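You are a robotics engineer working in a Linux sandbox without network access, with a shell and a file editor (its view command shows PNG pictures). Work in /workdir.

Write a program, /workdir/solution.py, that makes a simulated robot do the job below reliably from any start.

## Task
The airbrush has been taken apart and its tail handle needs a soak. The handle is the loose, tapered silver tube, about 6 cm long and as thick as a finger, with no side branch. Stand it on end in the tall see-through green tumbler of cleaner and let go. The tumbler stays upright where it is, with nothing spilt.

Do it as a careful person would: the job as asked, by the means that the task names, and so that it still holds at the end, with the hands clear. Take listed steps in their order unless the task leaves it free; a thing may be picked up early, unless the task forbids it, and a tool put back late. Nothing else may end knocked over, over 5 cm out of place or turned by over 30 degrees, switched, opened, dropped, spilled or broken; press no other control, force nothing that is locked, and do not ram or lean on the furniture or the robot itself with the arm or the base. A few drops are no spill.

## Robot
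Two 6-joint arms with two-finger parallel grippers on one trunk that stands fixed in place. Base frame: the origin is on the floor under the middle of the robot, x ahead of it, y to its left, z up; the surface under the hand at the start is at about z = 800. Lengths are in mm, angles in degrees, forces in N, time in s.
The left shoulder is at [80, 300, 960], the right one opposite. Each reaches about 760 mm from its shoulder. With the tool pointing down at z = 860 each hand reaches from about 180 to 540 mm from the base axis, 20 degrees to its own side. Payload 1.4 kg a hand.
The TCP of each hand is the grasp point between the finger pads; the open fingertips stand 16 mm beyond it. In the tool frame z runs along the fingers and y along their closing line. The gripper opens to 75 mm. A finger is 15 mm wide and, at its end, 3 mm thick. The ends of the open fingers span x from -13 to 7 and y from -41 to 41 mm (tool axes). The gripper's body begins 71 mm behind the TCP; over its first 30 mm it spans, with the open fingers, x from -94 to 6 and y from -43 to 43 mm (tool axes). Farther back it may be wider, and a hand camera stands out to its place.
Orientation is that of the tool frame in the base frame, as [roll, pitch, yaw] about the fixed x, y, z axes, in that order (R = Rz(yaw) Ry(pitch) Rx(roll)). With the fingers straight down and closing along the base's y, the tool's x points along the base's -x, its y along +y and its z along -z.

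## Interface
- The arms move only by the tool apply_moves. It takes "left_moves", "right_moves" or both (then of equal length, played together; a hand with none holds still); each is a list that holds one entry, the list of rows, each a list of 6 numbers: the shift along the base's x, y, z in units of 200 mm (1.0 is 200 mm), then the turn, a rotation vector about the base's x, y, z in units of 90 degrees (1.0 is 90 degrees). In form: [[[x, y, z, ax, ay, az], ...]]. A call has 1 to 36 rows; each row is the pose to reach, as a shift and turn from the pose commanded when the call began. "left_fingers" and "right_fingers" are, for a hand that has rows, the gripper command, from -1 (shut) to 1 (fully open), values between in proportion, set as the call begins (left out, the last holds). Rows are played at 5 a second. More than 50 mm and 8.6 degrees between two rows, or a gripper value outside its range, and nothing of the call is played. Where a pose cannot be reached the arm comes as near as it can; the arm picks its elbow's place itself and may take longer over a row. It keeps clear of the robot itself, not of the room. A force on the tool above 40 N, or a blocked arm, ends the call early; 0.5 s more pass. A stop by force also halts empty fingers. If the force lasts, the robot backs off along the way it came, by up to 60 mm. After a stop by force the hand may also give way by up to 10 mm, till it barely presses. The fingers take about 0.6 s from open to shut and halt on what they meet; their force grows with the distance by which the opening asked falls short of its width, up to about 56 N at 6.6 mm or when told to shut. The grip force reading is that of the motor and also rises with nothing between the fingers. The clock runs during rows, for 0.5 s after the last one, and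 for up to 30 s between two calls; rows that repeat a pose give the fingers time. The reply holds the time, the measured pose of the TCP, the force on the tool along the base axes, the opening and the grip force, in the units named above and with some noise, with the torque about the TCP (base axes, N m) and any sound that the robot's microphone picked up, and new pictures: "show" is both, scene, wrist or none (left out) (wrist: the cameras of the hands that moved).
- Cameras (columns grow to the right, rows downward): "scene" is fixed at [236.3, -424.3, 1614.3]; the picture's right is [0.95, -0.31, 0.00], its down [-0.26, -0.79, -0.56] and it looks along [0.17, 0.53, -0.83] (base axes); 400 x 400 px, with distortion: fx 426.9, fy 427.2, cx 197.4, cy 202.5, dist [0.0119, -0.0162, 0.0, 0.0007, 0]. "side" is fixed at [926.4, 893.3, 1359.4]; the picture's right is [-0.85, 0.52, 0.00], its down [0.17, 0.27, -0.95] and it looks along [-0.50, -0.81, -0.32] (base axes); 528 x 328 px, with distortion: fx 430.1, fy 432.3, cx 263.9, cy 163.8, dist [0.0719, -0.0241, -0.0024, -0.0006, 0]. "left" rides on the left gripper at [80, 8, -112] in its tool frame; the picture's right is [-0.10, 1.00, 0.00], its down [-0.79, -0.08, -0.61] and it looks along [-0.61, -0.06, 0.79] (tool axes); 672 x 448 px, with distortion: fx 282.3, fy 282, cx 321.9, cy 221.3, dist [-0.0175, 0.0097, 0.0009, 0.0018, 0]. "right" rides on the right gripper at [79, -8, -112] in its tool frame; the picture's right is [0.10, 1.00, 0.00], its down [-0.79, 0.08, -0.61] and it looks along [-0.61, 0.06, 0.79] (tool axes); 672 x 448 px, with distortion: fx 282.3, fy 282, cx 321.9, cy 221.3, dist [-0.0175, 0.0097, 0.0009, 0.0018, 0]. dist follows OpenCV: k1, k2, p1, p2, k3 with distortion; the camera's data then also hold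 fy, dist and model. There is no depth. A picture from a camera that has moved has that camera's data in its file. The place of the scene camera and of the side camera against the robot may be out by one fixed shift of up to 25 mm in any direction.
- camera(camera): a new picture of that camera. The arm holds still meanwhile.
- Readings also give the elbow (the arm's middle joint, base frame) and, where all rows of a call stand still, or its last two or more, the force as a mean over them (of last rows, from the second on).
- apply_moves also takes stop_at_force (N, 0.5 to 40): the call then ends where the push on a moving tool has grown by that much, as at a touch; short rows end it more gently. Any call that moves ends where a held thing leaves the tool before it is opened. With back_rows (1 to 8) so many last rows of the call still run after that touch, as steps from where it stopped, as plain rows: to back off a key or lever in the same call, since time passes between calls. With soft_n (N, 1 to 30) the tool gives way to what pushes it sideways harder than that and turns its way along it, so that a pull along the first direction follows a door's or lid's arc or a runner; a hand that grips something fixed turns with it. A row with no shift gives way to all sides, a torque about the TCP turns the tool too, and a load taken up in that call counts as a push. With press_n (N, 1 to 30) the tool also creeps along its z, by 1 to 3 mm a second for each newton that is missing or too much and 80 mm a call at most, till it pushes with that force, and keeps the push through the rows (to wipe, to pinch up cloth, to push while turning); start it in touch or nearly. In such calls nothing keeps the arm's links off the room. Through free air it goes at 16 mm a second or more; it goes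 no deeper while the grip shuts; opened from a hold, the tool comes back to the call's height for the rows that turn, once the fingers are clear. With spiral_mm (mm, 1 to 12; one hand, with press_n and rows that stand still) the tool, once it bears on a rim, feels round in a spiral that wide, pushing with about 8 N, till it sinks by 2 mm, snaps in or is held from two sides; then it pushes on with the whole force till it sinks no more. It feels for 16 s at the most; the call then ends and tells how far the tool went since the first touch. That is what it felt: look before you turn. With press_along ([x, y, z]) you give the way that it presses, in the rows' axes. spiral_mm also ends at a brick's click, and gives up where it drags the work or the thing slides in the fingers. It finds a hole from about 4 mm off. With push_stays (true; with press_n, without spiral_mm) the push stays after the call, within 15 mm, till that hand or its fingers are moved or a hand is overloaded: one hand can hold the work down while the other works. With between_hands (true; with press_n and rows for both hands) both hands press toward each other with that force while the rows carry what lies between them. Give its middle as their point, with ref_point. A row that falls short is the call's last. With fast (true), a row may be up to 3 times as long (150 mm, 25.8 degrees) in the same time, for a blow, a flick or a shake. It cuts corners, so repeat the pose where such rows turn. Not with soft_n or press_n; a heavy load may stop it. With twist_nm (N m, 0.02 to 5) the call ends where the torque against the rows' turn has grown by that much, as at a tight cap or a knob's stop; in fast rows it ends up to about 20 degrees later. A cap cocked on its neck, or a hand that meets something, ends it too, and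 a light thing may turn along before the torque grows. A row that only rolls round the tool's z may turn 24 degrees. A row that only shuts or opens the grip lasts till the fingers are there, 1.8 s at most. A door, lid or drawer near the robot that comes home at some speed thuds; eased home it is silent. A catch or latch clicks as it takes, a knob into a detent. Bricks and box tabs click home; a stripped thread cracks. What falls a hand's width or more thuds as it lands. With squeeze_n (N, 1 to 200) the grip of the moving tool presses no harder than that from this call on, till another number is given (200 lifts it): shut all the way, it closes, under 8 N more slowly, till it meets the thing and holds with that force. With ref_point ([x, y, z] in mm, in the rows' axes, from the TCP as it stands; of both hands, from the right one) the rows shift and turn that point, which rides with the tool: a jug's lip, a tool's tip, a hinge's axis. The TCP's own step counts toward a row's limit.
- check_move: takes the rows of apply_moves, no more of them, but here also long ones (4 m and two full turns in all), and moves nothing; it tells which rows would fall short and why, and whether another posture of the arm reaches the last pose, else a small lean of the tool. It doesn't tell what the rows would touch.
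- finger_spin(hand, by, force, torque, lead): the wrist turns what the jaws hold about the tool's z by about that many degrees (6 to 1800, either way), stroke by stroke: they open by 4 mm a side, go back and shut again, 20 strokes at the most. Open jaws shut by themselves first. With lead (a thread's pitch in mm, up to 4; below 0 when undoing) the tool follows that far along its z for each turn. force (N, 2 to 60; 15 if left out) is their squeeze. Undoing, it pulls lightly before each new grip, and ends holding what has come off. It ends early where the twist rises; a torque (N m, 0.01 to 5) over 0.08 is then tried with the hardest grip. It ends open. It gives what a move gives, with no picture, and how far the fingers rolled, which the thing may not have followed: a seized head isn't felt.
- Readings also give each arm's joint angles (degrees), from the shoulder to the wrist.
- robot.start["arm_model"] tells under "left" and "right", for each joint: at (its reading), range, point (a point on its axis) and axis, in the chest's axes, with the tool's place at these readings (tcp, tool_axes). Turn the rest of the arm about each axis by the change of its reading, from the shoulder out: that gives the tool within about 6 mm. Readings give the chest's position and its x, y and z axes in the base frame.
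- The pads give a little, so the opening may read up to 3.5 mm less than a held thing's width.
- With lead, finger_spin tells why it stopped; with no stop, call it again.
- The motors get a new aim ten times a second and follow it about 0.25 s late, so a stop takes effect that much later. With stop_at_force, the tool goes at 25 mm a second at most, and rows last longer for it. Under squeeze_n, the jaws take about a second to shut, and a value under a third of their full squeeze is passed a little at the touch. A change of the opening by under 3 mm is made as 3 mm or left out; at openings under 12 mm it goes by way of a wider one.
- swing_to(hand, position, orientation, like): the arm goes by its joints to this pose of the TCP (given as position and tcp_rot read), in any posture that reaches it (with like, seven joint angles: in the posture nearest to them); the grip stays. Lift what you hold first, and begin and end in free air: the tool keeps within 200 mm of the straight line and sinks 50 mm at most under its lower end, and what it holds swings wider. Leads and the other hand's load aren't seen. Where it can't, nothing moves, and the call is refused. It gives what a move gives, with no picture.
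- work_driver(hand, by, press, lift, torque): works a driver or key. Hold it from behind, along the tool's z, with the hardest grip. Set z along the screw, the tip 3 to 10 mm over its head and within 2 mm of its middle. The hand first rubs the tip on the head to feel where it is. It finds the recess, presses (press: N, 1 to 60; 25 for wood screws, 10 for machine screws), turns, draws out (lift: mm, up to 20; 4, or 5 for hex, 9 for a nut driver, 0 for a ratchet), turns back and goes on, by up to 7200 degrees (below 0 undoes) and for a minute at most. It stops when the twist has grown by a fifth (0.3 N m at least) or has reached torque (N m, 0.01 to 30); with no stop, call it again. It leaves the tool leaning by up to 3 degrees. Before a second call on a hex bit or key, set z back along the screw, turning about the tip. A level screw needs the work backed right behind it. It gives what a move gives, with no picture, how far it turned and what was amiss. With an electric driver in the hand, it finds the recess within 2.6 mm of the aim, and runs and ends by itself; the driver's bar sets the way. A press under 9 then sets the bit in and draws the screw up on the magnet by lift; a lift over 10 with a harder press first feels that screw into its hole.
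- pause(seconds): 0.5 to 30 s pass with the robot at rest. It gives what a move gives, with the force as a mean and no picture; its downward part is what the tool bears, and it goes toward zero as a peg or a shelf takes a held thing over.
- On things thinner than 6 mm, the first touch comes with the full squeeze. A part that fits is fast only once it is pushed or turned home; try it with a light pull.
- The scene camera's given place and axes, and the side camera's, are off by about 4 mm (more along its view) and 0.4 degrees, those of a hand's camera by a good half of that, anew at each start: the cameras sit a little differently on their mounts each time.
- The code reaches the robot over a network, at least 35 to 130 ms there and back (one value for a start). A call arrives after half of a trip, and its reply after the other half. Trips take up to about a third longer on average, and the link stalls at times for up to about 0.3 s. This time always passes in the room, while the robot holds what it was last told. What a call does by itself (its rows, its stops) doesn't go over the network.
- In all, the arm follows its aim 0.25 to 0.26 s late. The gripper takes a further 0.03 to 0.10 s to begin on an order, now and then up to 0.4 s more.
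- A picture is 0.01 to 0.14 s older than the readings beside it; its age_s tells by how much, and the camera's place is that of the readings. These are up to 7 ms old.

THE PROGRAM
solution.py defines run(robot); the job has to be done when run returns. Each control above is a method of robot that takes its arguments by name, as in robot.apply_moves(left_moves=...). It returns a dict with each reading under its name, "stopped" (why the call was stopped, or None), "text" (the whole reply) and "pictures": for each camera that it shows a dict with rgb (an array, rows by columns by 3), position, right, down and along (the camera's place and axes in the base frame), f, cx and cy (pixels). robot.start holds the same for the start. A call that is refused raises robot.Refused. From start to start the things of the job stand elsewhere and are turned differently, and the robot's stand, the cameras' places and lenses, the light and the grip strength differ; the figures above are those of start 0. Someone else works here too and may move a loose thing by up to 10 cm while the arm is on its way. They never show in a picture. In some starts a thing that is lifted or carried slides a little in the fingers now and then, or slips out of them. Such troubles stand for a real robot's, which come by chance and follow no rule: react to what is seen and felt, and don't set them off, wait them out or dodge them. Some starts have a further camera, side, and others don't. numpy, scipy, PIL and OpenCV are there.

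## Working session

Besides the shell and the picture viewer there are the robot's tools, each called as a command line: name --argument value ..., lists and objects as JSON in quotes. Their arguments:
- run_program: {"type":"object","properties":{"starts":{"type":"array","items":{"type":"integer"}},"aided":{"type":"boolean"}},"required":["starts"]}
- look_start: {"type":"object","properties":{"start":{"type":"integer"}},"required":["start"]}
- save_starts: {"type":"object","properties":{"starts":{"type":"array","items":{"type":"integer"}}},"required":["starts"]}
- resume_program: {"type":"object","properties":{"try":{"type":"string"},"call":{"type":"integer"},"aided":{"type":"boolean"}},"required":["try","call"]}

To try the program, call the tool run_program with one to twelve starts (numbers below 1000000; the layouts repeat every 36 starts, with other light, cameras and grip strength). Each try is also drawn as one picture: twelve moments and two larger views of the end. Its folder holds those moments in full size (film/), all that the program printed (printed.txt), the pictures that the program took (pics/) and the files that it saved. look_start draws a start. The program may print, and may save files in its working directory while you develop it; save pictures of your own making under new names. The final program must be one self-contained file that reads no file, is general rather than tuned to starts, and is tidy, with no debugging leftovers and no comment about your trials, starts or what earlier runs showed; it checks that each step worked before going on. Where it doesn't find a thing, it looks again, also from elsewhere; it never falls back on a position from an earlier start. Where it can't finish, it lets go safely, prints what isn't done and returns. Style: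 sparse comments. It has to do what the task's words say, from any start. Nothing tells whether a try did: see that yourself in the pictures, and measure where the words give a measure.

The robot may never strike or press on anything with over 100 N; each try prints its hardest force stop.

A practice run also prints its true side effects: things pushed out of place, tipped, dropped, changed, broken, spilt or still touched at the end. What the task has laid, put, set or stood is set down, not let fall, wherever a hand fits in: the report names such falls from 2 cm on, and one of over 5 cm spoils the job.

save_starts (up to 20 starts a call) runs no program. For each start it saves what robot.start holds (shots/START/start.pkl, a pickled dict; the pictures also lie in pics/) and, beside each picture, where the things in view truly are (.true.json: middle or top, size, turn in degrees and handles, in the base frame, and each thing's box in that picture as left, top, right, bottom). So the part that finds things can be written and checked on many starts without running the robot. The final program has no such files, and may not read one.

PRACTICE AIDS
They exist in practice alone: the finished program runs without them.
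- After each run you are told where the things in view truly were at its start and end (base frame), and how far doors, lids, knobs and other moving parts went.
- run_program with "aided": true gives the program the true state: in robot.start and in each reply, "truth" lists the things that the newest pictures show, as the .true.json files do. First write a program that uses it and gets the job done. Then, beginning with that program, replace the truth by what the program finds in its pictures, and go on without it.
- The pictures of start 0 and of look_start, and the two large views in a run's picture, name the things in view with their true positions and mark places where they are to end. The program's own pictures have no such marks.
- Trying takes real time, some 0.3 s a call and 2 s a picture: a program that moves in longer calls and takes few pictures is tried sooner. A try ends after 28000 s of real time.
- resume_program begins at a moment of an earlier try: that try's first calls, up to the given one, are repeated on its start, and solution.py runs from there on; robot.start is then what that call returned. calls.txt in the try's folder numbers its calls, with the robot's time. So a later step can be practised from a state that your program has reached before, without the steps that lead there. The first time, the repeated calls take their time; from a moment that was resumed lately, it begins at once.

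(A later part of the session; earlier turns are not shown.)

View /workdir/view/a.png

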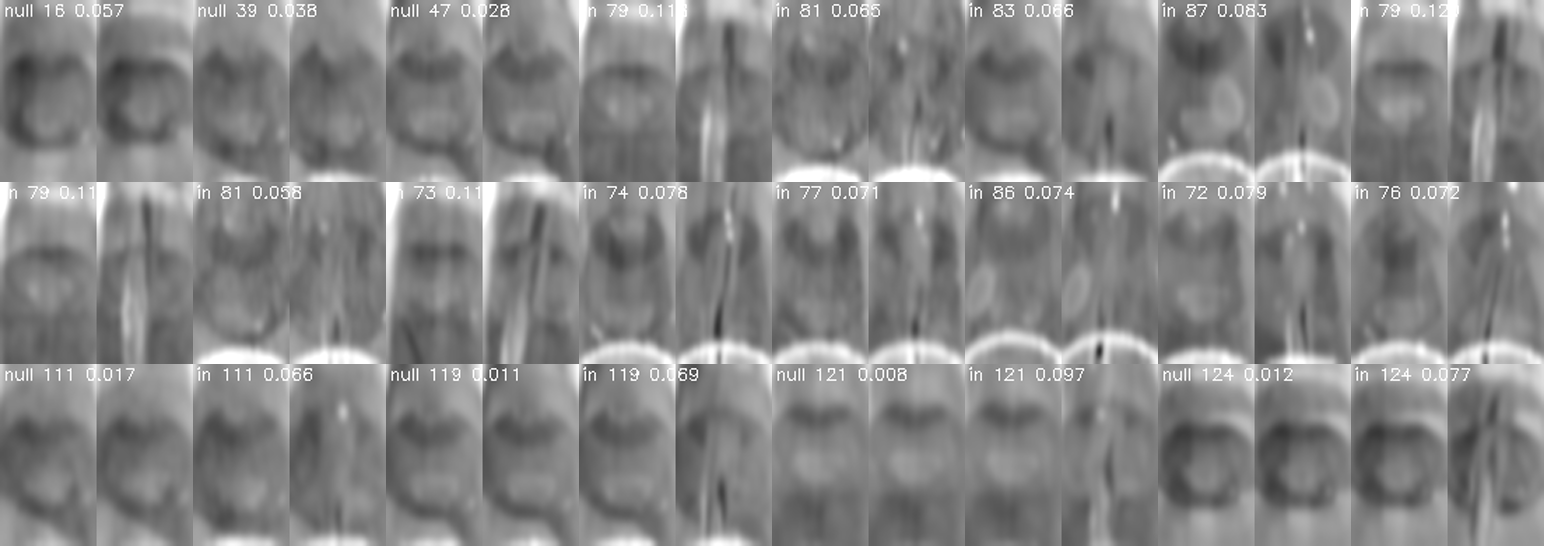

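```bash
cd /workdir && ls && wc -l src/*.py && cat dev/build.py && cat src/a_geom.py src/b_vision.py
```

```text
dev
pics
runs
shots
solution.py
src
src_bak1
start0
view
  115 src/a_geom.py
  423 src/b_vision.py
  143 src/c_arm.py
  116 src/d_plan.py
  290 src/e_job.py
 1087 total
import glob,sys,re
dev=len(sys.argv)>1
out=[]
for f in sorted(glob.glob('src/[a-z]_*.py')):
    for l in open(f):
        if l.rstrip().endswith('# STRIP') and (not dev or l.startswith('from ')): continue
        out.append(l)
s=''.join(out)
if dev:
    s+=open('dev/hooks.py').read()
    for extra in sys.argv[2:]: s+='\n'+open(extra).read()
open('solution.py','w').write(s); compile(s,'solution.py','exec'); print(s.count('\n'),'lines')
"""Stand the airbrush's tail handle on end in the green tumbler.

The handle is pinched at its thin end by a tilted hand, turned upright and lowered as far as
the fingers fit. Fine moves are steered by the hand's own camera. Units: mm and degrees.
"""
import math
from dataclasses import dataclass

import cv2
import numpy as np
from scipy import ndimage
from scipy.optimize import least_squares
from scipy.spatial.transform import Rotation

UP = np.array([0.0, 0.0, 1.0])
BENCH = 800.0

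HANDLE_LENGTH = 62.0
HANDLE_PROFILE = ([0, 3, 10, 20, 30, 45, 57, 57.5, 62], [1.8, 2.7, 3.8, 4.8, 5.3, 5.8, 5.8, 4.5, 4.5])
LYING = BENCH + 5.0
TUMBLER_HEIGHT = 92.0
TUMBLER_FOOT = 17.5
TUMBLER_RIM = 24.5


def unit(v):
    return np.asarray(v, float) / np.linalg.norm(v)


def level(heading):
    return np.array([math.cos(math.radians(heading)), math.sin(math.radians(heading)), 0.0])


def heading_of(v):
    return math.degrees(math.atan2(v[1], v[0]))


def wrap(angle):
    return (angle + 180) % 360 - 180


def rotation(vector):
    return Rotation.from_rotvec(vector, degrees=True).as_matrix()


def turn_between(a, b):
    return Rotation.from_matrix(b @ a.T).as_rotvec(degrees=True)


def near(pose, other, distance, angle):
    return np.linalg.norm(pose[0] - other[0]) < distance and np.linalg.norm(turn_between(pose[1], other[1])) < angle


def attitude(heading, tilt):
    """Tool axes with the camera side toward heading and the fingers leaning that way by tilt."""
    c, s = math.cos(math.radians(tilt)), math.sin(math.radians(tilt))
    h = level(heading)
    return np.column_stack([c * h + s * UP, level(heading - 90), s * h - c * UP])


class Linkage:
    """The arm as a turning plane with three hinges in it, then the wrist's yaw and roll."""

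    def __init__(self, start, side):
        model = start["arm_model"][side]
        used = [i for i, axis in enumerate(model["axis"]) if any(axis)]
        chest, axes = np.array(start["chest position"]), np.array(start["chest axes"])
        point = np.array(model["point"])[used] @ axes + chest
        axis = np.array(model["axis"])[used] @ axes
        tcp = np.array(model["tcp"]) @ axes + chest
        tool = (np.array(model["tool_axes"]) @ axes).T
        wrist = point[5] + axis[5] * ((point[4] - point[5]) @ axis[5])
        self.origin = np.array([*point[0, :2], point[1, 2]])
        self.offset = np.linalg.norm(point[1] - self.origin)
        self.links = np.linalg.norm(np.diff([*point[1:4], wrist], axis=0), axis=1)
        self.wrist = tool.T @ (wrist - tcp)
        angles = self.angles(tcp, tool)
        hinge = level(angles[0] + 90)
        own = [UP, hinge, hinge, hinge, np.cross(hinge, tool[:, 2]), tool[:, 2]]
        sense = np.sign(np.sum(axis * own, axis=1))
        room = np.array(model["range"])[used] - np.array(model["at"])[used, None]
        self.low, self.high = np.sort(angles[:, None] + sense[:, None] * room).T
        self.low[2] = 16  # a straighter arm moves jerkily and misjudges force

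    def angles(self, position, axes):
        """Joint angles for a pose; the arm points at one that is too far away."""
        x, y, z = position + axes @ self.wrist - self.origin
        base = math.atan2(y, x)
        out = axes[0] * math.cos(base) + axes[1] * math.sin(base)
        across = axes[1] * math.cos(base) - axes[0] * math.sin(base)
        pitch = math.atan2(out[2], axes[2, 2]) % math.tau
        a, b, c = self.links
        r, z = math.hypot(x, y) - self.offset - c * math.sin(pitch), z - c * math.cos(pitch)
        bend = (r * r + z * z - a * a - b * b) / (2 * a * b)
        elbow = math.acos(max(-1.0, min(1.0, bend)))
        shoulder = math.atan2(r, z) - math.atan2(b * math.sin(elbow), a + b * bend)
        yaw = -math.asin(max(-1.0, min(1.0, across[2])))
        return np.degrees([base, shoulder, elbow, pitch - shoulder - elbow, yaw,
                           math.atan2(across[0], across[1])])

    def pose(self, angles):
        out = level(angles[0])
        pitches = np.radians(np.cumsum(angles[1:4]))
        wrist = (self.origin + out * (self.offset + self.links @ np.sin(pitches))
                 + UP * (self.links @ np.cos(pitches)))
        axes = (attitude(angles[0] + 180, math.degrees(pitches[2]) - 180)
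                @ rotation([angles[4], 0, 0]) @ rotation([0, 0, angles[5]]))
        return wrist - axes @ self.wrist, axes

    def margin(self, position, axes):
        angles = self.angles(position, axes)
        return np.minimum(angles - self.low, self.high - angles).min()

    def reaches(self, position, axes, margin=3.0):
        return self.margin(position, axes) >= margin
from a_geom import *  # STRIP


RIM_INSET = 0.4
FINGERTIP = np.array([7.0, 0.0, 16.0])


def finger_edges(opening, z):
    """The outer front and outer back edge of the +y finger at these z, in the tool frame."""
    y = opening / 2 + np.interp(z, [-50, -11, 16], [23.3, 7.0, 2.2])
    back = np.interp(z, [-53, -45, -30, 16], [-96, -70, -47, -5])
    return np.column_stack([np.full(len(z), FINGERTIP[0]), y, z]), np.column_stack([back, y, z])


def box(x, y, z):
    return np.stack(np.meshgrid(x, y, z), -1).reshape(-1, 3).astype(float)


def sample(image, pixels, outside=np.nan):
    flat = np.nan_to_num(pixels, nan=-99).reshape(len(pixels), -1, 2).astype(np.float32)
    values = cv2.remap(image, flat, None, cv2.INTER_LINEAR, borderValue=outside)
    return values.reshape(pixels.shape[:-1])


def ramp(values, zero, one):
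    return np.clip((values - zero) / (one - zero), 0, 1)


class View:
    """A hand camera's picture as colour maps relative to the bench wood; NaN where the hand hides it."""

    def __init__(self, picture, position, axes, mount, opening, load=None):
        self.position, self.axes = position, axes
        self.eye_in_tool, self.camera_in_tool = mount
        self.focal = np.array([picture["f"], picture.get("fy", picture["f"])])
        self.centre = np.array([picture["cx"], picture["cy"]])
        self.distortion = picture.get("dist", np.zeros(5))
        rgb = picture["rgb"].astype(np.float32) + 4
        red, green, blue = cv2.split(cv2.GaussianBlur(rgb, (0, 0), 0.7))
        wood = (green > 0.5 * red) & (green < 0.85 * red) & (blue < 0.52 * red) & (red > 80)
        if wood.sum() < 2000:
            wood[:] = True
        red, green, blue = (c / np.median(c[wood]) for c in (red, green, blue))
        self.red, self.blue = red, blue
        hidden = self.hand_mask(opening, load)
        self.bright, self.green, self.grey = (
            np.where(hidden, np.float32(np.nan), m) for m in (red, np.log(green / red), np.log(blue / red)))

    @property
    def eye(self):
        return self.position + self.axes @ self.eye_in_tool

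    def to_tool(self, points):
        return (points - self.position) @ self.axes

    def project_tool(self, points):
        local = (points - self.eye_in_tool) @ self.camera_in_tool
        depth = np.where(local[..., 2] > 0.35 * np.linalg.norm(local, axis=-1), local[..., 2], np.nan)
        x, y = local[..., 0] / depth, local[..., 1] / depth
        k1, k2, p1, p2, k3 = self.distortion
        r = x * x + y * y
        gain = 1 + r * (k1 + r * (k2 + r * k3)) + 2 * (p1 * y + p2 * x)
        return np.stack([x * gain + p2 * r, y * gain + p1 * r], -1) * self.focal + self.centre

    def project(self, points):
        return self.project_tool(self.to_tool(points))

    def hand_mask(self, opening, load):
        parts = [box([-60, 8], [-48, 48], [-60, -85]), box([-60, -8], [-42, 42], [-80, -125])]
        for z in ([16, -11], [-11, -30], [-30, -50], [-50, -72]):
            outer = np.vstack(finger_edges(opening, z))
            finger = np.vstack([outer, outer * [1, 0, 1] + [0, opening / 2, 0]])
            parts += [finger, finger * [1, -1, 1]]
        if load is not None:
            parts.append(np.vstack([end + box([-3, 3], [-8, 8], [-3, 3]) for end in load]))
        mask = np.zeros(self.red.shape, np.uint8)
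        for part in parts:
            cv2.fillConvexPoly(mask, cv2.convexHull(np.rint(self.project_tool(part)).astype(np.int32)), 1)
        return cv2.dilate(mask, cv2.getStructuringElement(cv2.MORPH_ELLIPSE, (7, 7))) > 0


def curve_normals(curve):
    tangent = np.gradient(curve, axis=0)
    return tangent[:, ::-1] * [1, -1] / np.linalg.norm(tangent, axis=1, keepdims=True)


def dark_edge(image, pixels, normals):
    """Strength of a step from dark to bright along the normals."""
    inner, near, far, outer = (sample(image, pixels + d * normals) for d in (-3, -1, 1, 3))
    return (far - near) / (0.25 + 0.5 * np.maximum(inner, outer))


def snap(outline, evidence, spread, reaches, start):
    """Fit parameters, zero at first, so that outline(parameters) lies on the edges of a picture.

    Returns them, and for each curve of the outline the share of it that found an edge.
    """
    values = np.array(start, float)
    for reach in reaches:
        curves = outline(values)
        pixels, normals = np.vstack(curves), np.vstack([curve_normals(c) for c in curves])
        slopes = np.nan_to_num(np.column_stack([
            np.sum((np.vstack(outline(values + step)) - pixels) * normals, 1) / 0.1
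            for step in np.eye(len(values)) * 0.1]))
        offsets = np.arange(-reach, reach + 0.1, 0.25)
        strength = evidence(pixels[:, None] + offsets[:, None] * normals[:, None], normals[:, None])
        seen = np.isfinite(strength[:, len(offsets) // 2])
        strength = np.nan_to_num(strength)
        peaks = strength >= ndimage.maximum_filter1d(strength, 9, axis=1)
        peaks[:, [0, -1]] = False
        votes = peaks * ramp(strength, 0.04, 0.2)
        change = np.zeros(len(values))
        for sigma in np.geomspace(reach / 2, 0.8, 25):
            miss = offsets - (slopes @ change)[:, None]
            weights = votes * np.exp(-0.5 * (miss / sigma) ** 2)
            weights /= weights.sum(1, keepdims=True) + 0.2
            found = weights.sum(1)
            prior = 6 * sigma ** 2 / np.square(spread)
            change = np.linalg.solve(slopes.T @ (found[:, None] * slopes) + np.diag(prior),
                                     slopes.T @ (weights @ offsets) - prior * values)
        values = values + change
    cuts = np.cumsum([len(c) for c in curves])[:-1]
    snap.debug = (pixels, normals, (weights * miss).sum(1) / (found + 1e-9), found, cuts)  # STRIP
    support = [f.sum() / max(s.sum(), 0.5 * len(s)) for f, s in zip(np.split(found, cuts), np.split(seen, cuts))]
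    return values, np.array(support)


def locate_camera(view, opening):
    """The camera's place on the hand, from where the open fingers appear."""
    front, back = finger_edges(opening, np.linspace(14, -44, 40))
    back = back[6:30]
    back[:, 1] = opening / 2 + np.linspace(0, 2, len(back))
    tip = FINGERTIP + np.outer(opening / 2 + np.linspace(1.0, 1.6, 10), [0, 1, 0])
    curves = [front, back[::-1], tip]
    curves += [c[::-1] * [1, -1, 1] for c in curves]
    shift, support = snap(lambda shift: [view.project_tool(c - shift) for c in curves],
                          lambda pixels, normals: dark_edge(view.red, pixels, normals) - 0.1,
                          [8, 8, 8], (24, 10, 4), [0, 0, 0])
    locate_camera.support = support  # STRIP
    return view.eye_in_tool + shift if np.median(support) > 0.5 else None


def tumbler_radius(height):
    return np.interp(height, [0, TUMBLER_HEIGHT], [TUMBLER_FOOT, TUMBLER_RIM])


@dataclass
class Tumbler:
    foot: np.ndarray
    lean: np.ndarray  # the turn from the hand's read attitude to its true one
    score: float = 0.0

    def hides(self, point, view):
        ray = (np.linspace(point, view.eye, 100) - view.position) @ rotation(self.lean).T
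        return self.distance(view.position + ray).min() < 3

    def distance(self, points):
        x, y, z = (points - self.foot).T
        return np.hypot(np.maximum(np.hypot(x, y) - tumbler_radius(z), 0), np.maximum(z - TUMBLER_HEIGHT, 0))


def tumbler_candidates(view, centre, radius, count):
    """Places on the bench where a dark green shape of the tumbler's size stands out."""
    tinted = cv2.GaussianBlur(ramp(view.green, 0.1, 0.4) * ramp(view.bright, 0.9, 0.6), (0, 0), 1)
    steps = np.linspace(-radius, radius, min(int(radius / 1.5), 170))
    feet = box(centre[0] + steps, centre[1] + steps, BENCH)
    across = np.cross(UP, feet - view.eye)
    across /= np.linalg.norm(across, axis=1, keepdims=True) + 1e-9

    def mean_at(heights, shares, beyond, unseen):
        height, share, _ = box(heights, shares, 0).T
        side = share * (tumbler_radius(height) + beyond)
        points = feet[:, None] + height[:, None] * UP + side[:, None] * across[:, None]
        return np.nan_to_num(sample(tinted, view.project(points)), nan=unseen).mean(1)

    heights = np.linspace(3, 88, 7)
    front = feet + np.cross(UP, across) * (TUMBLER_FOOT + 10)
    around = [mean_at(heights, -1, 5, 0.3), mean_at(heights, 1, 5, 0.3)]
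    score = (mean_at(heights, [-0.8, -0.4, 0, 0.4, 0.8], 0, 0.3) - np.max(around, 0)
             - 0.2 * np.nan_to_num(sample(tinted, view.project(front[:, None]))[:, 0]))
    grid = score.reshape(len(steps), -1)
    best = np.flatnonzero((grid == ndimage.maximum_filter(grid, 9)) & (grid > 0.2))
    return feet[best[np.argsort(-score[best])][:count]]


def fit_tumbler(view, guess, pivot, spread):
    """Fit walls, foot and rim, with the hand free to lean about the pivot."""
    def placed(values):
        lever = pivot - view.position
        return Tumbler(guess.foot + values[:3] + np.cross(np.radians([*values[3:], 0]), lever),
                       guess.lean + [*values[3:], 0])

    def outline(values):
        tumbler = placed(values)
        axes = rotation(tumbler.lean) @ view.axes
        base = tumbler.foot - view.position
        eye = axes @ view.eye_in_tool - base
        flare = (TUMBLER_RIM - TUMBLER_FOOT) / TUMBLER_HEIGHT
        limb = math.acos(min(0.9, (TUMBLER_FOOT + flare * eye[2]) / math.hypot(*eye[:2])))

        def curve(angle, height, inset=0.0):
            angle, height = np.broadcast_arrays(angle + math.atan2(eye[1], eye[0]), height)
            radius = tumbler_radius(height) - inset
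            points = base + np.column_stack([radius * np.cos(angle), radius * np.sin(angle), height])
            return view.project_tool(points @ axes)

        heights = np.linspace(4, TUMBLER_HEIGHT - 4, 40)
        return [curve(-limb, heights), curve(limb, heights[::-1]), curve(np.linspace(limb, -limb, 20), 0.0),
                curve(np.linspace(0, -math.tau, 80, endpoint=False), TUMBLER_HEIGHT - 0.5, RIM_INSET)]

    ray = guess.foot + TUMBLER_HEIGHT * UP - view.eye
    gap = max(2.0, 1.5 * view.focal[0] / np.linalg.norm(ray))
    rim_maps = [np.log(view.bright), np.log(view.bright) + view.grey]

    def evidence(pixels, normals):
        (wall, rim), (off_wall, off_rim) = np.split(pixels, [100]), np.split(normals, [100])
        inner, outer = (sample(view.green, wall + d * off_wall) for d in (-1, 1))
        step = dark_edge(view.bright, wall, off_wall) + 0.5 * (inner - outer)
        inner, line, outer = (np.array([sample(m, rim + d * off_rim) for m in rim_maps]) for d in (-gap, 0, gap))
        ridge = np.maximum(line - np.maximum(inner, outer), 0).sum(0) * ramp(line[1], 0.95, 0.7)
        # Against white paper the pale rim is an edge rather than a line.
        on_white = dark_edge(view.bright, rim + 0.25 * gap * off_rim, off_rim) * ramp(outer[1], 0.6, 0.8)
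        return np.vstack([step, ridge + np.maximum(on_white, 0)])

    def attempt(start):
        values, support = snap(outline, evidence, spread, (6 * gap, 5, 3), start)
        attempt.debug[tuple(values)] = snap.debug, support  # STRIP
        return min(support @ [0.2, 0.2, 0.1, 0.5], 1.6 * support[3]) - 0.003 * np.sum((values / spread) ** 2), values

    attempt.debug = {}  # STRIP
    hops = [np.r_[a * ray + b * UP, 0, 0] for a in (-0.07, 0, 0.07) for b in (-7, 0, 7)]
    score, values = -1, np.zeros(5)
    for _ in range(3):
        last = score
        score, values = max([(score, values), *(attempt(values + hop) for hop in hops)], key=lambda fit: fit[0])
        if score < max(last + 0.02, 0.2):
            break
    tumbler = placed(values)
    tumbler.score = score
    tumbler.debug = attempt.debug[tuple(values)]  # STRIP
    return tumbler


def find_tumbler(view, centre, radius):
    wrist = view.position - 200 * view.axes[:, 2]
    find_tumbler.best = None  # STRIP
    for foot in tumbler_candidates(view, centre, radius, 3):
        fit = fit_tumbler(view, Tumbler(foot, np.zeros(3)), wrist, [60, 60, 9, 4, 4])
        find_tumbler.best = fit if fit.score > getattr(find_tumbler.best, 'score', -1) else find_tumbler.best  # STRIP
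        if fit.score > 0.45:
            return fit
    return None


def track_tumbler(view, known):
    fit = fit_tumbler(view, known, known.foot + TUMBLER_HEIGHT * UP, [8, 8, 8, 1.5, 1.5])
    track_tumbler.best = fit  # STRIP
    return fit if fit.score > 0.35 else None


def contents(view, tumbler):
    """What shows through the tumbler's wall, on a grid fixed to the tumbler."""
    side, height = np.meshgrid(np.arange(-17, 17.1, 0.5), np.arange(5, 70, 0.5))
    points = (tumbler.foot - view.position + height[..., None] * UP
              + side[..., None] * unit(np.cross(UP, tumbler.foot - view.eye)))
    pixels = view.project_tool(points @ rotation(tumbler.lean) @ view.axes)
    light = np.log(sample(view.red * view.blue, pixels, 1)) / 2
    return cv2.GaussianBlur(light, (0, 0), 1, sigmaY=3) - np.median(light)


def difference(before, after):
    """The root mean square difference of two such images where they overlap best."""
    core = after[5:-5, 5:-5]
    return math.sqrt(max(cv2.matchTemplate(before, core, cv2.TM_SQDIFF).min(), 0) / core.size)


def bare_wood(views, spots):
    ring = np.array([r * level(a) for r in (10, 25, 40, 55) for a in range(0, 360, 15)])
    wood = [abs(sample(view.grey, view.project(spots[:, None] + ring))) < 0.25 for view in views]
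    return np.any(wood, 0).mean(1) > 0.93


@dataclass
class Handle:
    middle: np.ndarray
    heading: float  # from the thin end to the thick one
    promise: float = 0.0
    fits: bool = False
    taper: float = 1.0  # how much worse the shape fits the other way round

    def point(self, along):
        return self.middle + (along - HANDLE_LENGTH / 2) * level(self.heading)

    def lies_like(self, other):
        return (np.linalg.norm((self.middle - other.middle)[:2]) < 40
                and abs(level(self.heading) @ level(other.heading)) > 0.95)

    def weigh_ends(self, earlier):
        """Let an earlier look have a say in which end is the thick one."""
        odds = self.taper * min(earlier.taper, 1.3) ** np.sign(level(self.heading) @ level(earlier.heading))
        self.heading, self.taper = (self.heading, odds) if odds >= 1 else (wrap(self.heading + 180), 1 / odds)


def running_median(image, size):
    """Median filter for values within 2 of zero; gaps count as bare wood."""
    levels = np.clip(np.nan_to_num(image) * 64 + 128.5, 0, 255).astype(np.uint8)
    return (cv2.medianBlur(levels, size).astype(np.float32) - 128) / 64


class Plan:
    """The bench as seen from above, with what looks like metal on wood or on paper picked out."""

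    def __init__(self, view, centre, radius, step):
        self.step, self.corner = step, centre - [radius, radius, 0]
        x, y = np.meshgrid(*[np.arange(0, 2 * radius, step)] * 2)
        points = self.corner + np.stack([x, y, 0 * x], -1)
        pixels = view.project(points)
        pixels[np.linalg.norm(points - view.eye, axis=-1) > 2.1 * (view.eye[2] - centre[2])] = np.nan
        self.grey, self.light = sample(view.grey, pixels), np.log(sample(view.bright, pixels))
        size = int(20 / step) * 2 + 1
        ground, ground_light = running_median(self.grey, size), running_median(self.light, size)
        paper = ramp(ground, 0.4, 0.55) * ramp(ground_light, -0.5, -0.3)
        self.metal = np.clip((1 - paper) * (self.grey - ground) + paper * 0.6 * (ground_light - self.light),
                             -0.05, 0.6).astype(np.float32)

    def strip(self, image, middle, heading, along, across):
        points = middle + along[..., None] * level(heading) + across[..., None] * level(heading + 90)
        return sample(image, (points - self.corner)[..., :2] / self.step)


def bar_candidates(plan, count):
    """Places and headings where a metal bar of the handle's size lies by itself."""
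    metal = np.nan_to_num(np.minimum(plan.metal, 0.4), nan=0.05)
    metal = cv2.resize(metal, None, fx=plan.step / 2, fy=plan.step / 2, interpolation=cv2.INTER_AREA)
    x, y = np.meshgrid(*[np.arange(-52, 53, 2)] * 2)
    headings = np.arange(0, 180, 7.5)
    scores = []
    for heading in headings:
        c, s, _ = level(heading)

        def mean_in(along, length, across, width):
            kernel = (ramp(abs(c * x + s * y - along), length / 2 + 1, length / 2 - 1)
                      * ramp(abs(c * y - s * x - across), width / 2 + 1, width / 2 - 1))
            return cv2.filter2D(metal, -1, kernel / kernel.sum())

        inside = [mean_in(a, 12, 0, 5) for a in (-18, -6, 6, 18)]
        around = [mean_in(a, 24, b, 6) for a in (-22, 0, 22) for b in (-12, 12)]
        around += [mean_in(a, 10, 0, 6) for a in (-44, 44)]
        scores.append((np.mean(inside, 0) + np.min(inside, 0)) / 2 - np.max(around, 0))
    score, turn = np.max(scores, 0), np.argmax(scores, 0)
    rows, columns = np.nonzero((score == ndimage.maximum_filter(score, 21)) & (score > 0.03))
    order = np.argsort(-score[rows, columns])[:count]
    bar_candidates.debug = score[rows, columns][order]  # STRIP
    return [(plan.corner + [2 * c, 2 * r, 0], headings[turn[r, c]]) for r, c in zip(rows[order], columns[order])]


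def fit_handle(view, plan, middle, heading):
    """Fit the tapered shape both ways round; its apparent size tells how far away it lies."""
    along, across = np.meshgrid(np.arange(-46, 46.1, 0.7), np.arange(-13, 13.1, 0.7))
    metal = plan.strip(plan.metal, middle, heading, along, across)
    light = plan.strip(plan.light, middle, heading, along, across)
    seen = np.isfinite(metal)
    blur = 0.5 + 1.3 * np.linalg.norm(middle - view.eye) / view.focal[0]

    def shape(values, way):
        c, s, _ = level(values[2])
        u, v = along[seen] - values[0], across[seen] - values[1]
        u, v = way * (c * u + s * v) / values[3] + HANDLE_LENGTH / 2, (c * v - s * u) / values[3]
        radius = np.interp(u, *HANDLE_PROFILE)
        return (ramp(abs(v), 0.9 * radius + blur, 0.5 * radius - blur)
                * ramp(abs(u - HANDLE_LENGTH / 2), HANDLE_LENGTH / 2 + blur, HANDLE_LENGTH / 2 - blur))

    def misfit(values, way):
        shine = shape(values, way)[:, None] * np.vander(along[seen] / 30, 3)
        shine = np.vstack([shine, [[6, 0, 0], [0, 6, 0]]])
        wanted = np.r_[metal[seen], 0, 0]
        return np.r_[shine @ np.linalg.lstsq(shine, wanted, rcond=None)[0] - wanted, 4 * (values[3] - 1)]

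    fits = {way: least_squares(misfit, [0, 0, 0, 1], x_scale=[1, 1, 2, 0.03], args=(way,), max_nfev=25)
            for way in (1, -1)}
    way = min(fits, key=lambda w: fits[w].cost)
    shift, side, turn, size = fits[way].x
    explained = 1 - 2 * fits[way].cost / np.sum(metal[seen] ** 2)
    body = shape(fits[way].x, way) > 0.3
    gloss = np.std(light[seen][body]) if body.any() else 0.0
    spine = (abs(along - shift) < size * HANDLE_LENGTH / 2 + 3) & (abs(across - side) < 3)
    whole = seen[spine].sum() / max(spine.sum(), 1)
    taper = fits[-way].cost / fits[way].cost
    beside = np.meshgrid(np.arange(-50, 51, 2.0), np.r_[-30:-11:2, 12:31:2])
    alone = np.mean(np.nan_to_num(ramp(abs(plan.strip(plan.grey, middle, heading, *beside)), 0.3, 0.15), nan=0.7))
    promise = explained * ramp(gloss, 0.03, 0.08) * ramp(abs(size - 1), 0.5, 0.2) * whole * alone
    matches = explained > 0.84 and gloss > 0.09 and abs(size - 1) < 0.15 and whole > 0.9
    middle = middle + shift * level(heading) + side * level(heading + 90)
    handle = Handle(view.eye + (middle - view.eye) / np.clip(size, 0.9, 1.1), wrap(heading + turn + 90 - 90 * way),
                    promise, matches, taper)
    handle.debug = 'ex%.2f gl%.2f sz%.2f tp%.2f wh%.2f al%.2f' % (explained, gloss, size, taper, whole, alone)  # STRIP
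    return handle


def find_handles(view, centre, radius):
    """What looks like the handle lying on the bench, the likeliest first."""
    plan = Plan(view, centre, radius, max(0.5, radius / 320))
    fits = [fit_handle(view, plan, *bar) for bar in bar_candidates(plan, 2 + int(radius / 50))]
    find_handles.all = fits  # STRIP
    return sorted((h for h in fits if h.fits or h.promise > 0.4), key=lambda h: -h.promise)


def still_seated(view, ends):
    """Whether the held handle's thick end, with its thread, shoulder and groove, shows about where it should."""
    step = 0.4
    along, across = np.meshgrid(np.arange(-42, 13, step), np.arange(-12, 12.1, step))
    pixels = view.project_tool(ends[1] + along[..., None] * unit(ends[1] - ends[0]) + across[..., None] * [0, 1, 0])
    slopes = sum(np.abs(np.gradient(np.log(sample(m, pixels, 1)))) for m in (view.red, view.blue / view.red))
    edges = ramp(slopes - 0.7 * slopes[::-1], 0, 0.12)
    along, across = np.meshgrid(np.arange(-18, 1, step), abs(np.arange(-6.8, 6.9, step)))
    radius = np.interp(along + HANDLE_LENGTH, *HANDLE_PROFILE, right=-9)
    sides = ramp(abs(across - radius), 0.6, 0) * np.where(along > -5, 2, 1)
    rings = sum(ramp(abs(along - a), 0.8, 0) for a in (0, -4.5, -15)) * (across < 4.5)
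    score = sum(cv2.matchTemplate(np.float32(edge), np.float32(lines / lines.sum()), cv2.TM_CCORR)
                for edge, lines in zip(edges, (sides, rings))).max(0)
    shift = np.arange(len(score)) * step - 24
    still_seated.debug = shift[score.argmax()], score.max(), score[(shift > -3.5) & (shift < 8)].max()  # STRIP
    return score[(shift > -3.5) & (shift < 8)].max() > max(score.max() - 0.1, 0.65)
```

```bash
cd /workdir && cat src/c_arm.py src/d_plan.py
```

```text
from b_vision import *  # STRIP


TRAVEL_HEIGHT = BENCH + TUMBLER_HEIGHT + 50
WIDE_OPEN = 75.0
EMPTY = 3.0  # fingers that shut this far hold nothing
JOINT_LAG = np.array([0.25, 0.65, 0.35, 0.3, 0.3, 0.3])
FINGERS = np.vstack([box([-5, 7], [-3, 3], 16), box([-28, 7], [-7, 7], -10), box([-55, -25, 7], [-17, 17], -35)])
HAND = np.vstack([FINGERS, box([-96, -60, -25, 8], [-48, -16, 16, 48], [-55, -90, -125]),
                  box([60, 100], [-30, 0, 30], [-95, -135])])


class Setback(Exception):
    """A step did not work out."""


class NotFound(Setback):
    """A search of the whole bench came to nothing."""


class Arm:
    """Moves by joint angles, aiming past each goal by what friction holds back."""

    def __init__(self, robot, side):
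        self.robot, self.side = robot, side
        self.linkage = Linkage(robot.start, side)
        self.read(robot.start)
        self.command = self.angles
        self.lead = np.outer([-1, 1], JOINT_LAG)
        self.load = None
        picture = robot.start["pictures"][side]
        camera = np.column_stack([picture["right"], picture["down"], picture["along"]])
        self.mount = self.axes.T @ (picture["position"] - self.position), self.axes.T @ camera
        self.calibrated = False
        self.view_of(picture)

    def read(self, reply):
        self.position = np.array(reply[f"{self.side}_position"], float)
        self.axes = Rotation.from_euler("xyz", reply[f"{self.side}_tcp_rot"], degrees=True).as_matrix()
        self.opening = reply[f"{self.side}_grip_width"]
        self.angles = self.linkage.angles(self.position, self.axes)

    def view_of(self, picture):
        view = View(picture, self.position, self.axes, self.mount, self.opening, self.load)
        if not self.calibrated and self.opening > 70 and (eye := locate_camera(view, self.opening)) is not None:
            view.eye_in_tool, self.mount, self.calibrated = eye, (eye, self.mount[1]), True
        return view

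    def play(self, path, opening=None, **options):
        if opening is not None:
            options[f"{self.side}_fingers"] = min(2 * opening / WIDE_OPEN - 1, 1.0)
        for first in range(0, len(path), 36):
            part = path[first:first + 36]
            position, axes = self.linkage.pose(self.command)
            rows = [np.r_[(p - position) / 200, turn_between(axes, a) / 90].tolist()
                    for p, a in map(self.linkage.pose, part)]
            try:
                reply = self.robot.apply_moves(**{f"{self.side}_moves": [rows]}, **options)
            except self.robot.Refused as refusal:
                raise Setback(f"a move was refused: {refusal}") from refusal
            self.read(reply)
            self.command = self.angles if reply["stopped"] else part[-1]
            if reply["stopped"]:
                raise Setback(f"the {self.side} arm stopped: {reply['stopped']}")
        return reply

    def look(self):
        return self.view_of(self.play([self.command], show="wrist")["pictures"][self.side])

    def wait(self, rows):
        self.play([self.command] * rows)

    def set_fingers(self, opening, rows=4, **options):
        self.play([self.command] * rows, opening, **options)

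    def follow(self, route, opening=None, pace=24, rest=0):
        """Ease through joint poses at about pace mm a row; returns which way each joint came in."""
        way = np.clip((route[-1] - (route[-2] if len(route) > 1 else self.angles)) / 0.2 + 0.5, 0, 1)
        share = np.array([1 - way, way])
        route = np.array([self.command, *route[:-1], route[-1] + (share * self.lead).sum(0)])
        poses = [self.linkage.pose(angles) for angles in route]
        lengths = [max(np.linalg.norm(q - p), 5.5 * np.linalg.norm(turn_between(a, b)), 1e-3)
                   for (p, a), (q, b) in zip(poses, poses[1:])]
        done = np.r_[0, np.cumsum(np.maximum(lengths, 4 * abs(np.diff(route, axis=0)).max(1)))]
        rows = math.ceil(done[-1] / pace) + 1
        marks = done[-1] * np.sin(np.minimum(np.arange(1, rows + rest + 1) / rows, 1) * math.pi / 2) ** 2
        self.play(np.column_stack([np.interp(marks, done, joint) for joint in route.T]), opening)
        return share

    def goal(self, position, axes):
        if not self.linkage.reaches(position, axes, 0.5):
            raise Setback(f"the {self.side} arm does not reach")
        return self.linkage.angles(position, axes)

    def settle(self, position, axes, tolerance=1.2):
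        """A short, slow move through free air, corrected until the hand is there."""
        for _ in range(5):
            short = np.linalg.norm(position - self.position) < 20
            # The joints stick and slip, so a descent first stops a little high.
            goal = self.goal(position + 3 * UP * (self.position[2] > position[2] + 10), axes)
            share = self.follow([goal], pace=5 if short else 7, rest=2)
            if short:
                self.lead += 0.5 * (share == 1) * np.clip(goal - self.angles, -0.6, 0.6)
            if np.linalg.norm(position - self.position) < tolerance:
                break

    def touch_down(self, position, axes, limit):
        """Lower the soft arm in small steps, from this pose on, until the bench holds the fingertips back."""
        for depth in range(0, limit, 4):
            self.follow([self.goal(position - depth * UP, axes)], pace=4)
            if self.position[2] > position[2] - depth + 4.5:
                return
        raise Setback("the bench was not felt")

    def lowest(self, position, axes):
        shape = HAND if self.load is None else np.vstack([HAND, self.load])
        return position[2] + (shape @ axes[2]).min()

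    def rise(self, angles, height=TRAVEL_HEIGHT):
        """Joint poses that lead up, as straight as they can, until the hand and its load clear a height."""
        route = [angles]
        while self.lowest(*(pose := self.linkage.pose(route[-1]))) < height and len(route) < 80:
            higher = pose[0] + 4 * UP, pose[1]
            route.append(self.linkage.angles(*higher) if self.linkage.reaches(*higher, 5)
                         else route[-1] - [0, 0.4, 0, 0, 0, 0])
        return route

    def lift(self, height):
        self.follow(self.rise(self.angles, height), pace=10)

    def above(self, position, axes, height):
        return self.linkage.pose(self.rise(self.goal(position, axes), self.lowest(position, axes) + height)[-1])

    def travel(self, position, axes, opening=None):
        up, down = self.rise(self.angles), self.rise(self.goal(position, axes))[::-1]
        across = np.linspace(up[-1], down[0], 21)
        sag = max(TRAVEL_HEIGHT - self.lowest(*self.linkage.pose(angles)) for angles in across)
        across[:, 1] -= max(sag, 0) / 7 * np.sin(np.linspace(0, math.pi, 21))
        self.follow([*up[1:], *across[1:-1], *down], opening)

    def park(self):
        outward = math.copysign(15, self.linkage.origin[1])
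        self.travel(self.linkage.origin + 290 * level(outward) + 30 * UP, attitude(outward + 180, -8))
from c_arm import *  # STRIP


PINCH = np.array([-1.0, 0.0, 16.0])
THIN_END = 13.0
BALANCE = 34.0
HANG = 19


@dataclass
class Grip:
    """Where along the handle it is pinched, and how the hand is turned, tilted and leant sideways to it."""
    along: float
    turn: float
    tilt: float
    lean: float
    cost: float

    @property
    def stands(self):
        return self.along == THIN_END

    @property
    def endwise(self):
        return abs(self.turn) == 90

    @property
    def blind(self):
        """The camera comes too low to be sure of seeing the handle."""
        return self.tilt < -10

    @property
    def splay(self):
        """The angle between the fingers and a handle that is held by its thin end."""
        return 93 - self.tilt

    @property
    def width(self):
        return HANDLE_LENGTH if self.endwise else 2 * np.interp(self.along, *HANDLE_PROFILE)

    @property
    def opening(self):
        return min(self.width + (34 if self.blind else 17), WIDE_OPEN)

    def pose(self, handle):
        heading = handle.heading + self.turn
        axes = rotation(self.lean * level(heading)) @ attitude(heading, self.tilt)
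        return handle.point(self.along) - UP - axes @ PINCH, axes

    def ends(self):
        """The thin and the thick end in the tool frame, once the pads have squared the handle."""
        way = (level(0) + 0.05 * UP) @ attitude(90 * round(self.turn / 90), self.tilt)
        return PINCH + np.outer([-self.along, HANDLE_LENGTH - self.along], way)


# The more the hand tilts at the bench, the steeper and deeper its fingers enter the tumbler.
STANDING_GRIPS = [Grip(THIN_END, turn, tilt, lean, abs(turn) + 0.5 * (28 - tilt) + 0.6 * abs(lean))
                  for turn, tilt, lean in box([0, -6, 6], [28, 22], [0, -5, 5, -10, 10])]
# These only serve to lay the handle where a standing grip can take it.
CARRYING_GRIPS = [Grip(BALANCE, turn, tilt, lean, 0.15 * abs(tilt) + abs(lean) + 30 * (tilt < -24))
                  for turn, tilt, lean in box([0, 180], range(-52, 29, 8), [0, -8, 8, -16, 16, -22, 22])]
CARRYING_GRIPS += [Grip(HANDLE_LENGTH / 2, turn, tilt, 0, 25 + 0.15 * abs(tilt))
                   for turn in (-90, 90) for tilt in range(-20, 29, 8)]


def grips_like(grip):
    return [g for g in STANDING_GRIPS + CARRYING_GRIPS if g.along == grip.along and abs(g.turn - grip.turn) < 20
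            and abs(g.tilt - grip.tilt) < 10 and abs(g.lean - grip.lean) < 12]


def grip_cost(arm, grip, handle, tumbler):
    position, axes = grip.pose(handle)
    margin = arm.linkage.margin(position, axes)
    if margin < 1.5:
        return math.inf
    shape = np.vstack([HAND, FINGERS + np.sign(FINGERS) * [0, grip.opening / 2, 0]])
    room = tumbler.distance(position + shape @ axes.T).min()
    return grip.cost + max(0, 10 - margin) + 0.7 * max(0, 35 - room) if room > 11 else math.inf


def best_grip(arms, grips, handle, tumbler):
    cost, arm, grip = min(((grip_cost(a, g, handle, tumbler), a, g) for a in arms for g in grips), key=lambda o: o[0])
    return arm, grip if cost < math.inf else None


def dip_pose(arm, tumbler, grip, hang, height=None, back=0.0):
    """The hand over the tumbler with the pinch at a height above the rim, or as deep as the fingers fit.

    hang is the angle by which the handle's foot swings toward the arm; back stands off to the side.
    """
    outward = heading_of(tumbler.foot - arm.linkage.origin)
    slope = grip.splay - hang
    ahead = min(12, 6 + 50 * math.sin(math.radians(hang)))
    if height is None:
        c, s, _ = level(max(slope, 44))
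        height = ((FINGERTIP - PINCH)[0] - (ahead + 11.5) * c) / s
    axes = attitude(outward + 180, -slope)
    pinch = tumbler.foot + (TUMBLER_HEIGHT + height) * UP + ahead * level(outward) + back * level(outward - 140)
    return pinch - axes @ PINCH, rotation(-tumbler.lean) @ axes


def best_hang(arm, tumbler, grip, height=None, back=0.0, margin=5):
    return next((hang for hang in range(HANG, -16, -2)
                 if arm.linkage.reaches(*dip_pose(arm, tumbler, grip, hang, height, back), margin)), None)


def facing(arm, point, height, axes):
    """The pose with this height and these axes from which the point shows clear of the fingers."""
    eye, ray = axes @ arm.mount[0], axes @ [-0.35, 0, 1]
    position = point + ray * (height + eye[2] - point[2]) / ray[2] - eye
    return (position, axes) if arm.linkage.reaches(position, axes, 5) else None


def viewpoint(arm, point, height, tilts):
    inward = heading_of(arm.linkage.origin - point)
    return next((pose for tilt in tilts if (pose := facing(arm, point, height, attitude(inward, tilt)))), None)
```

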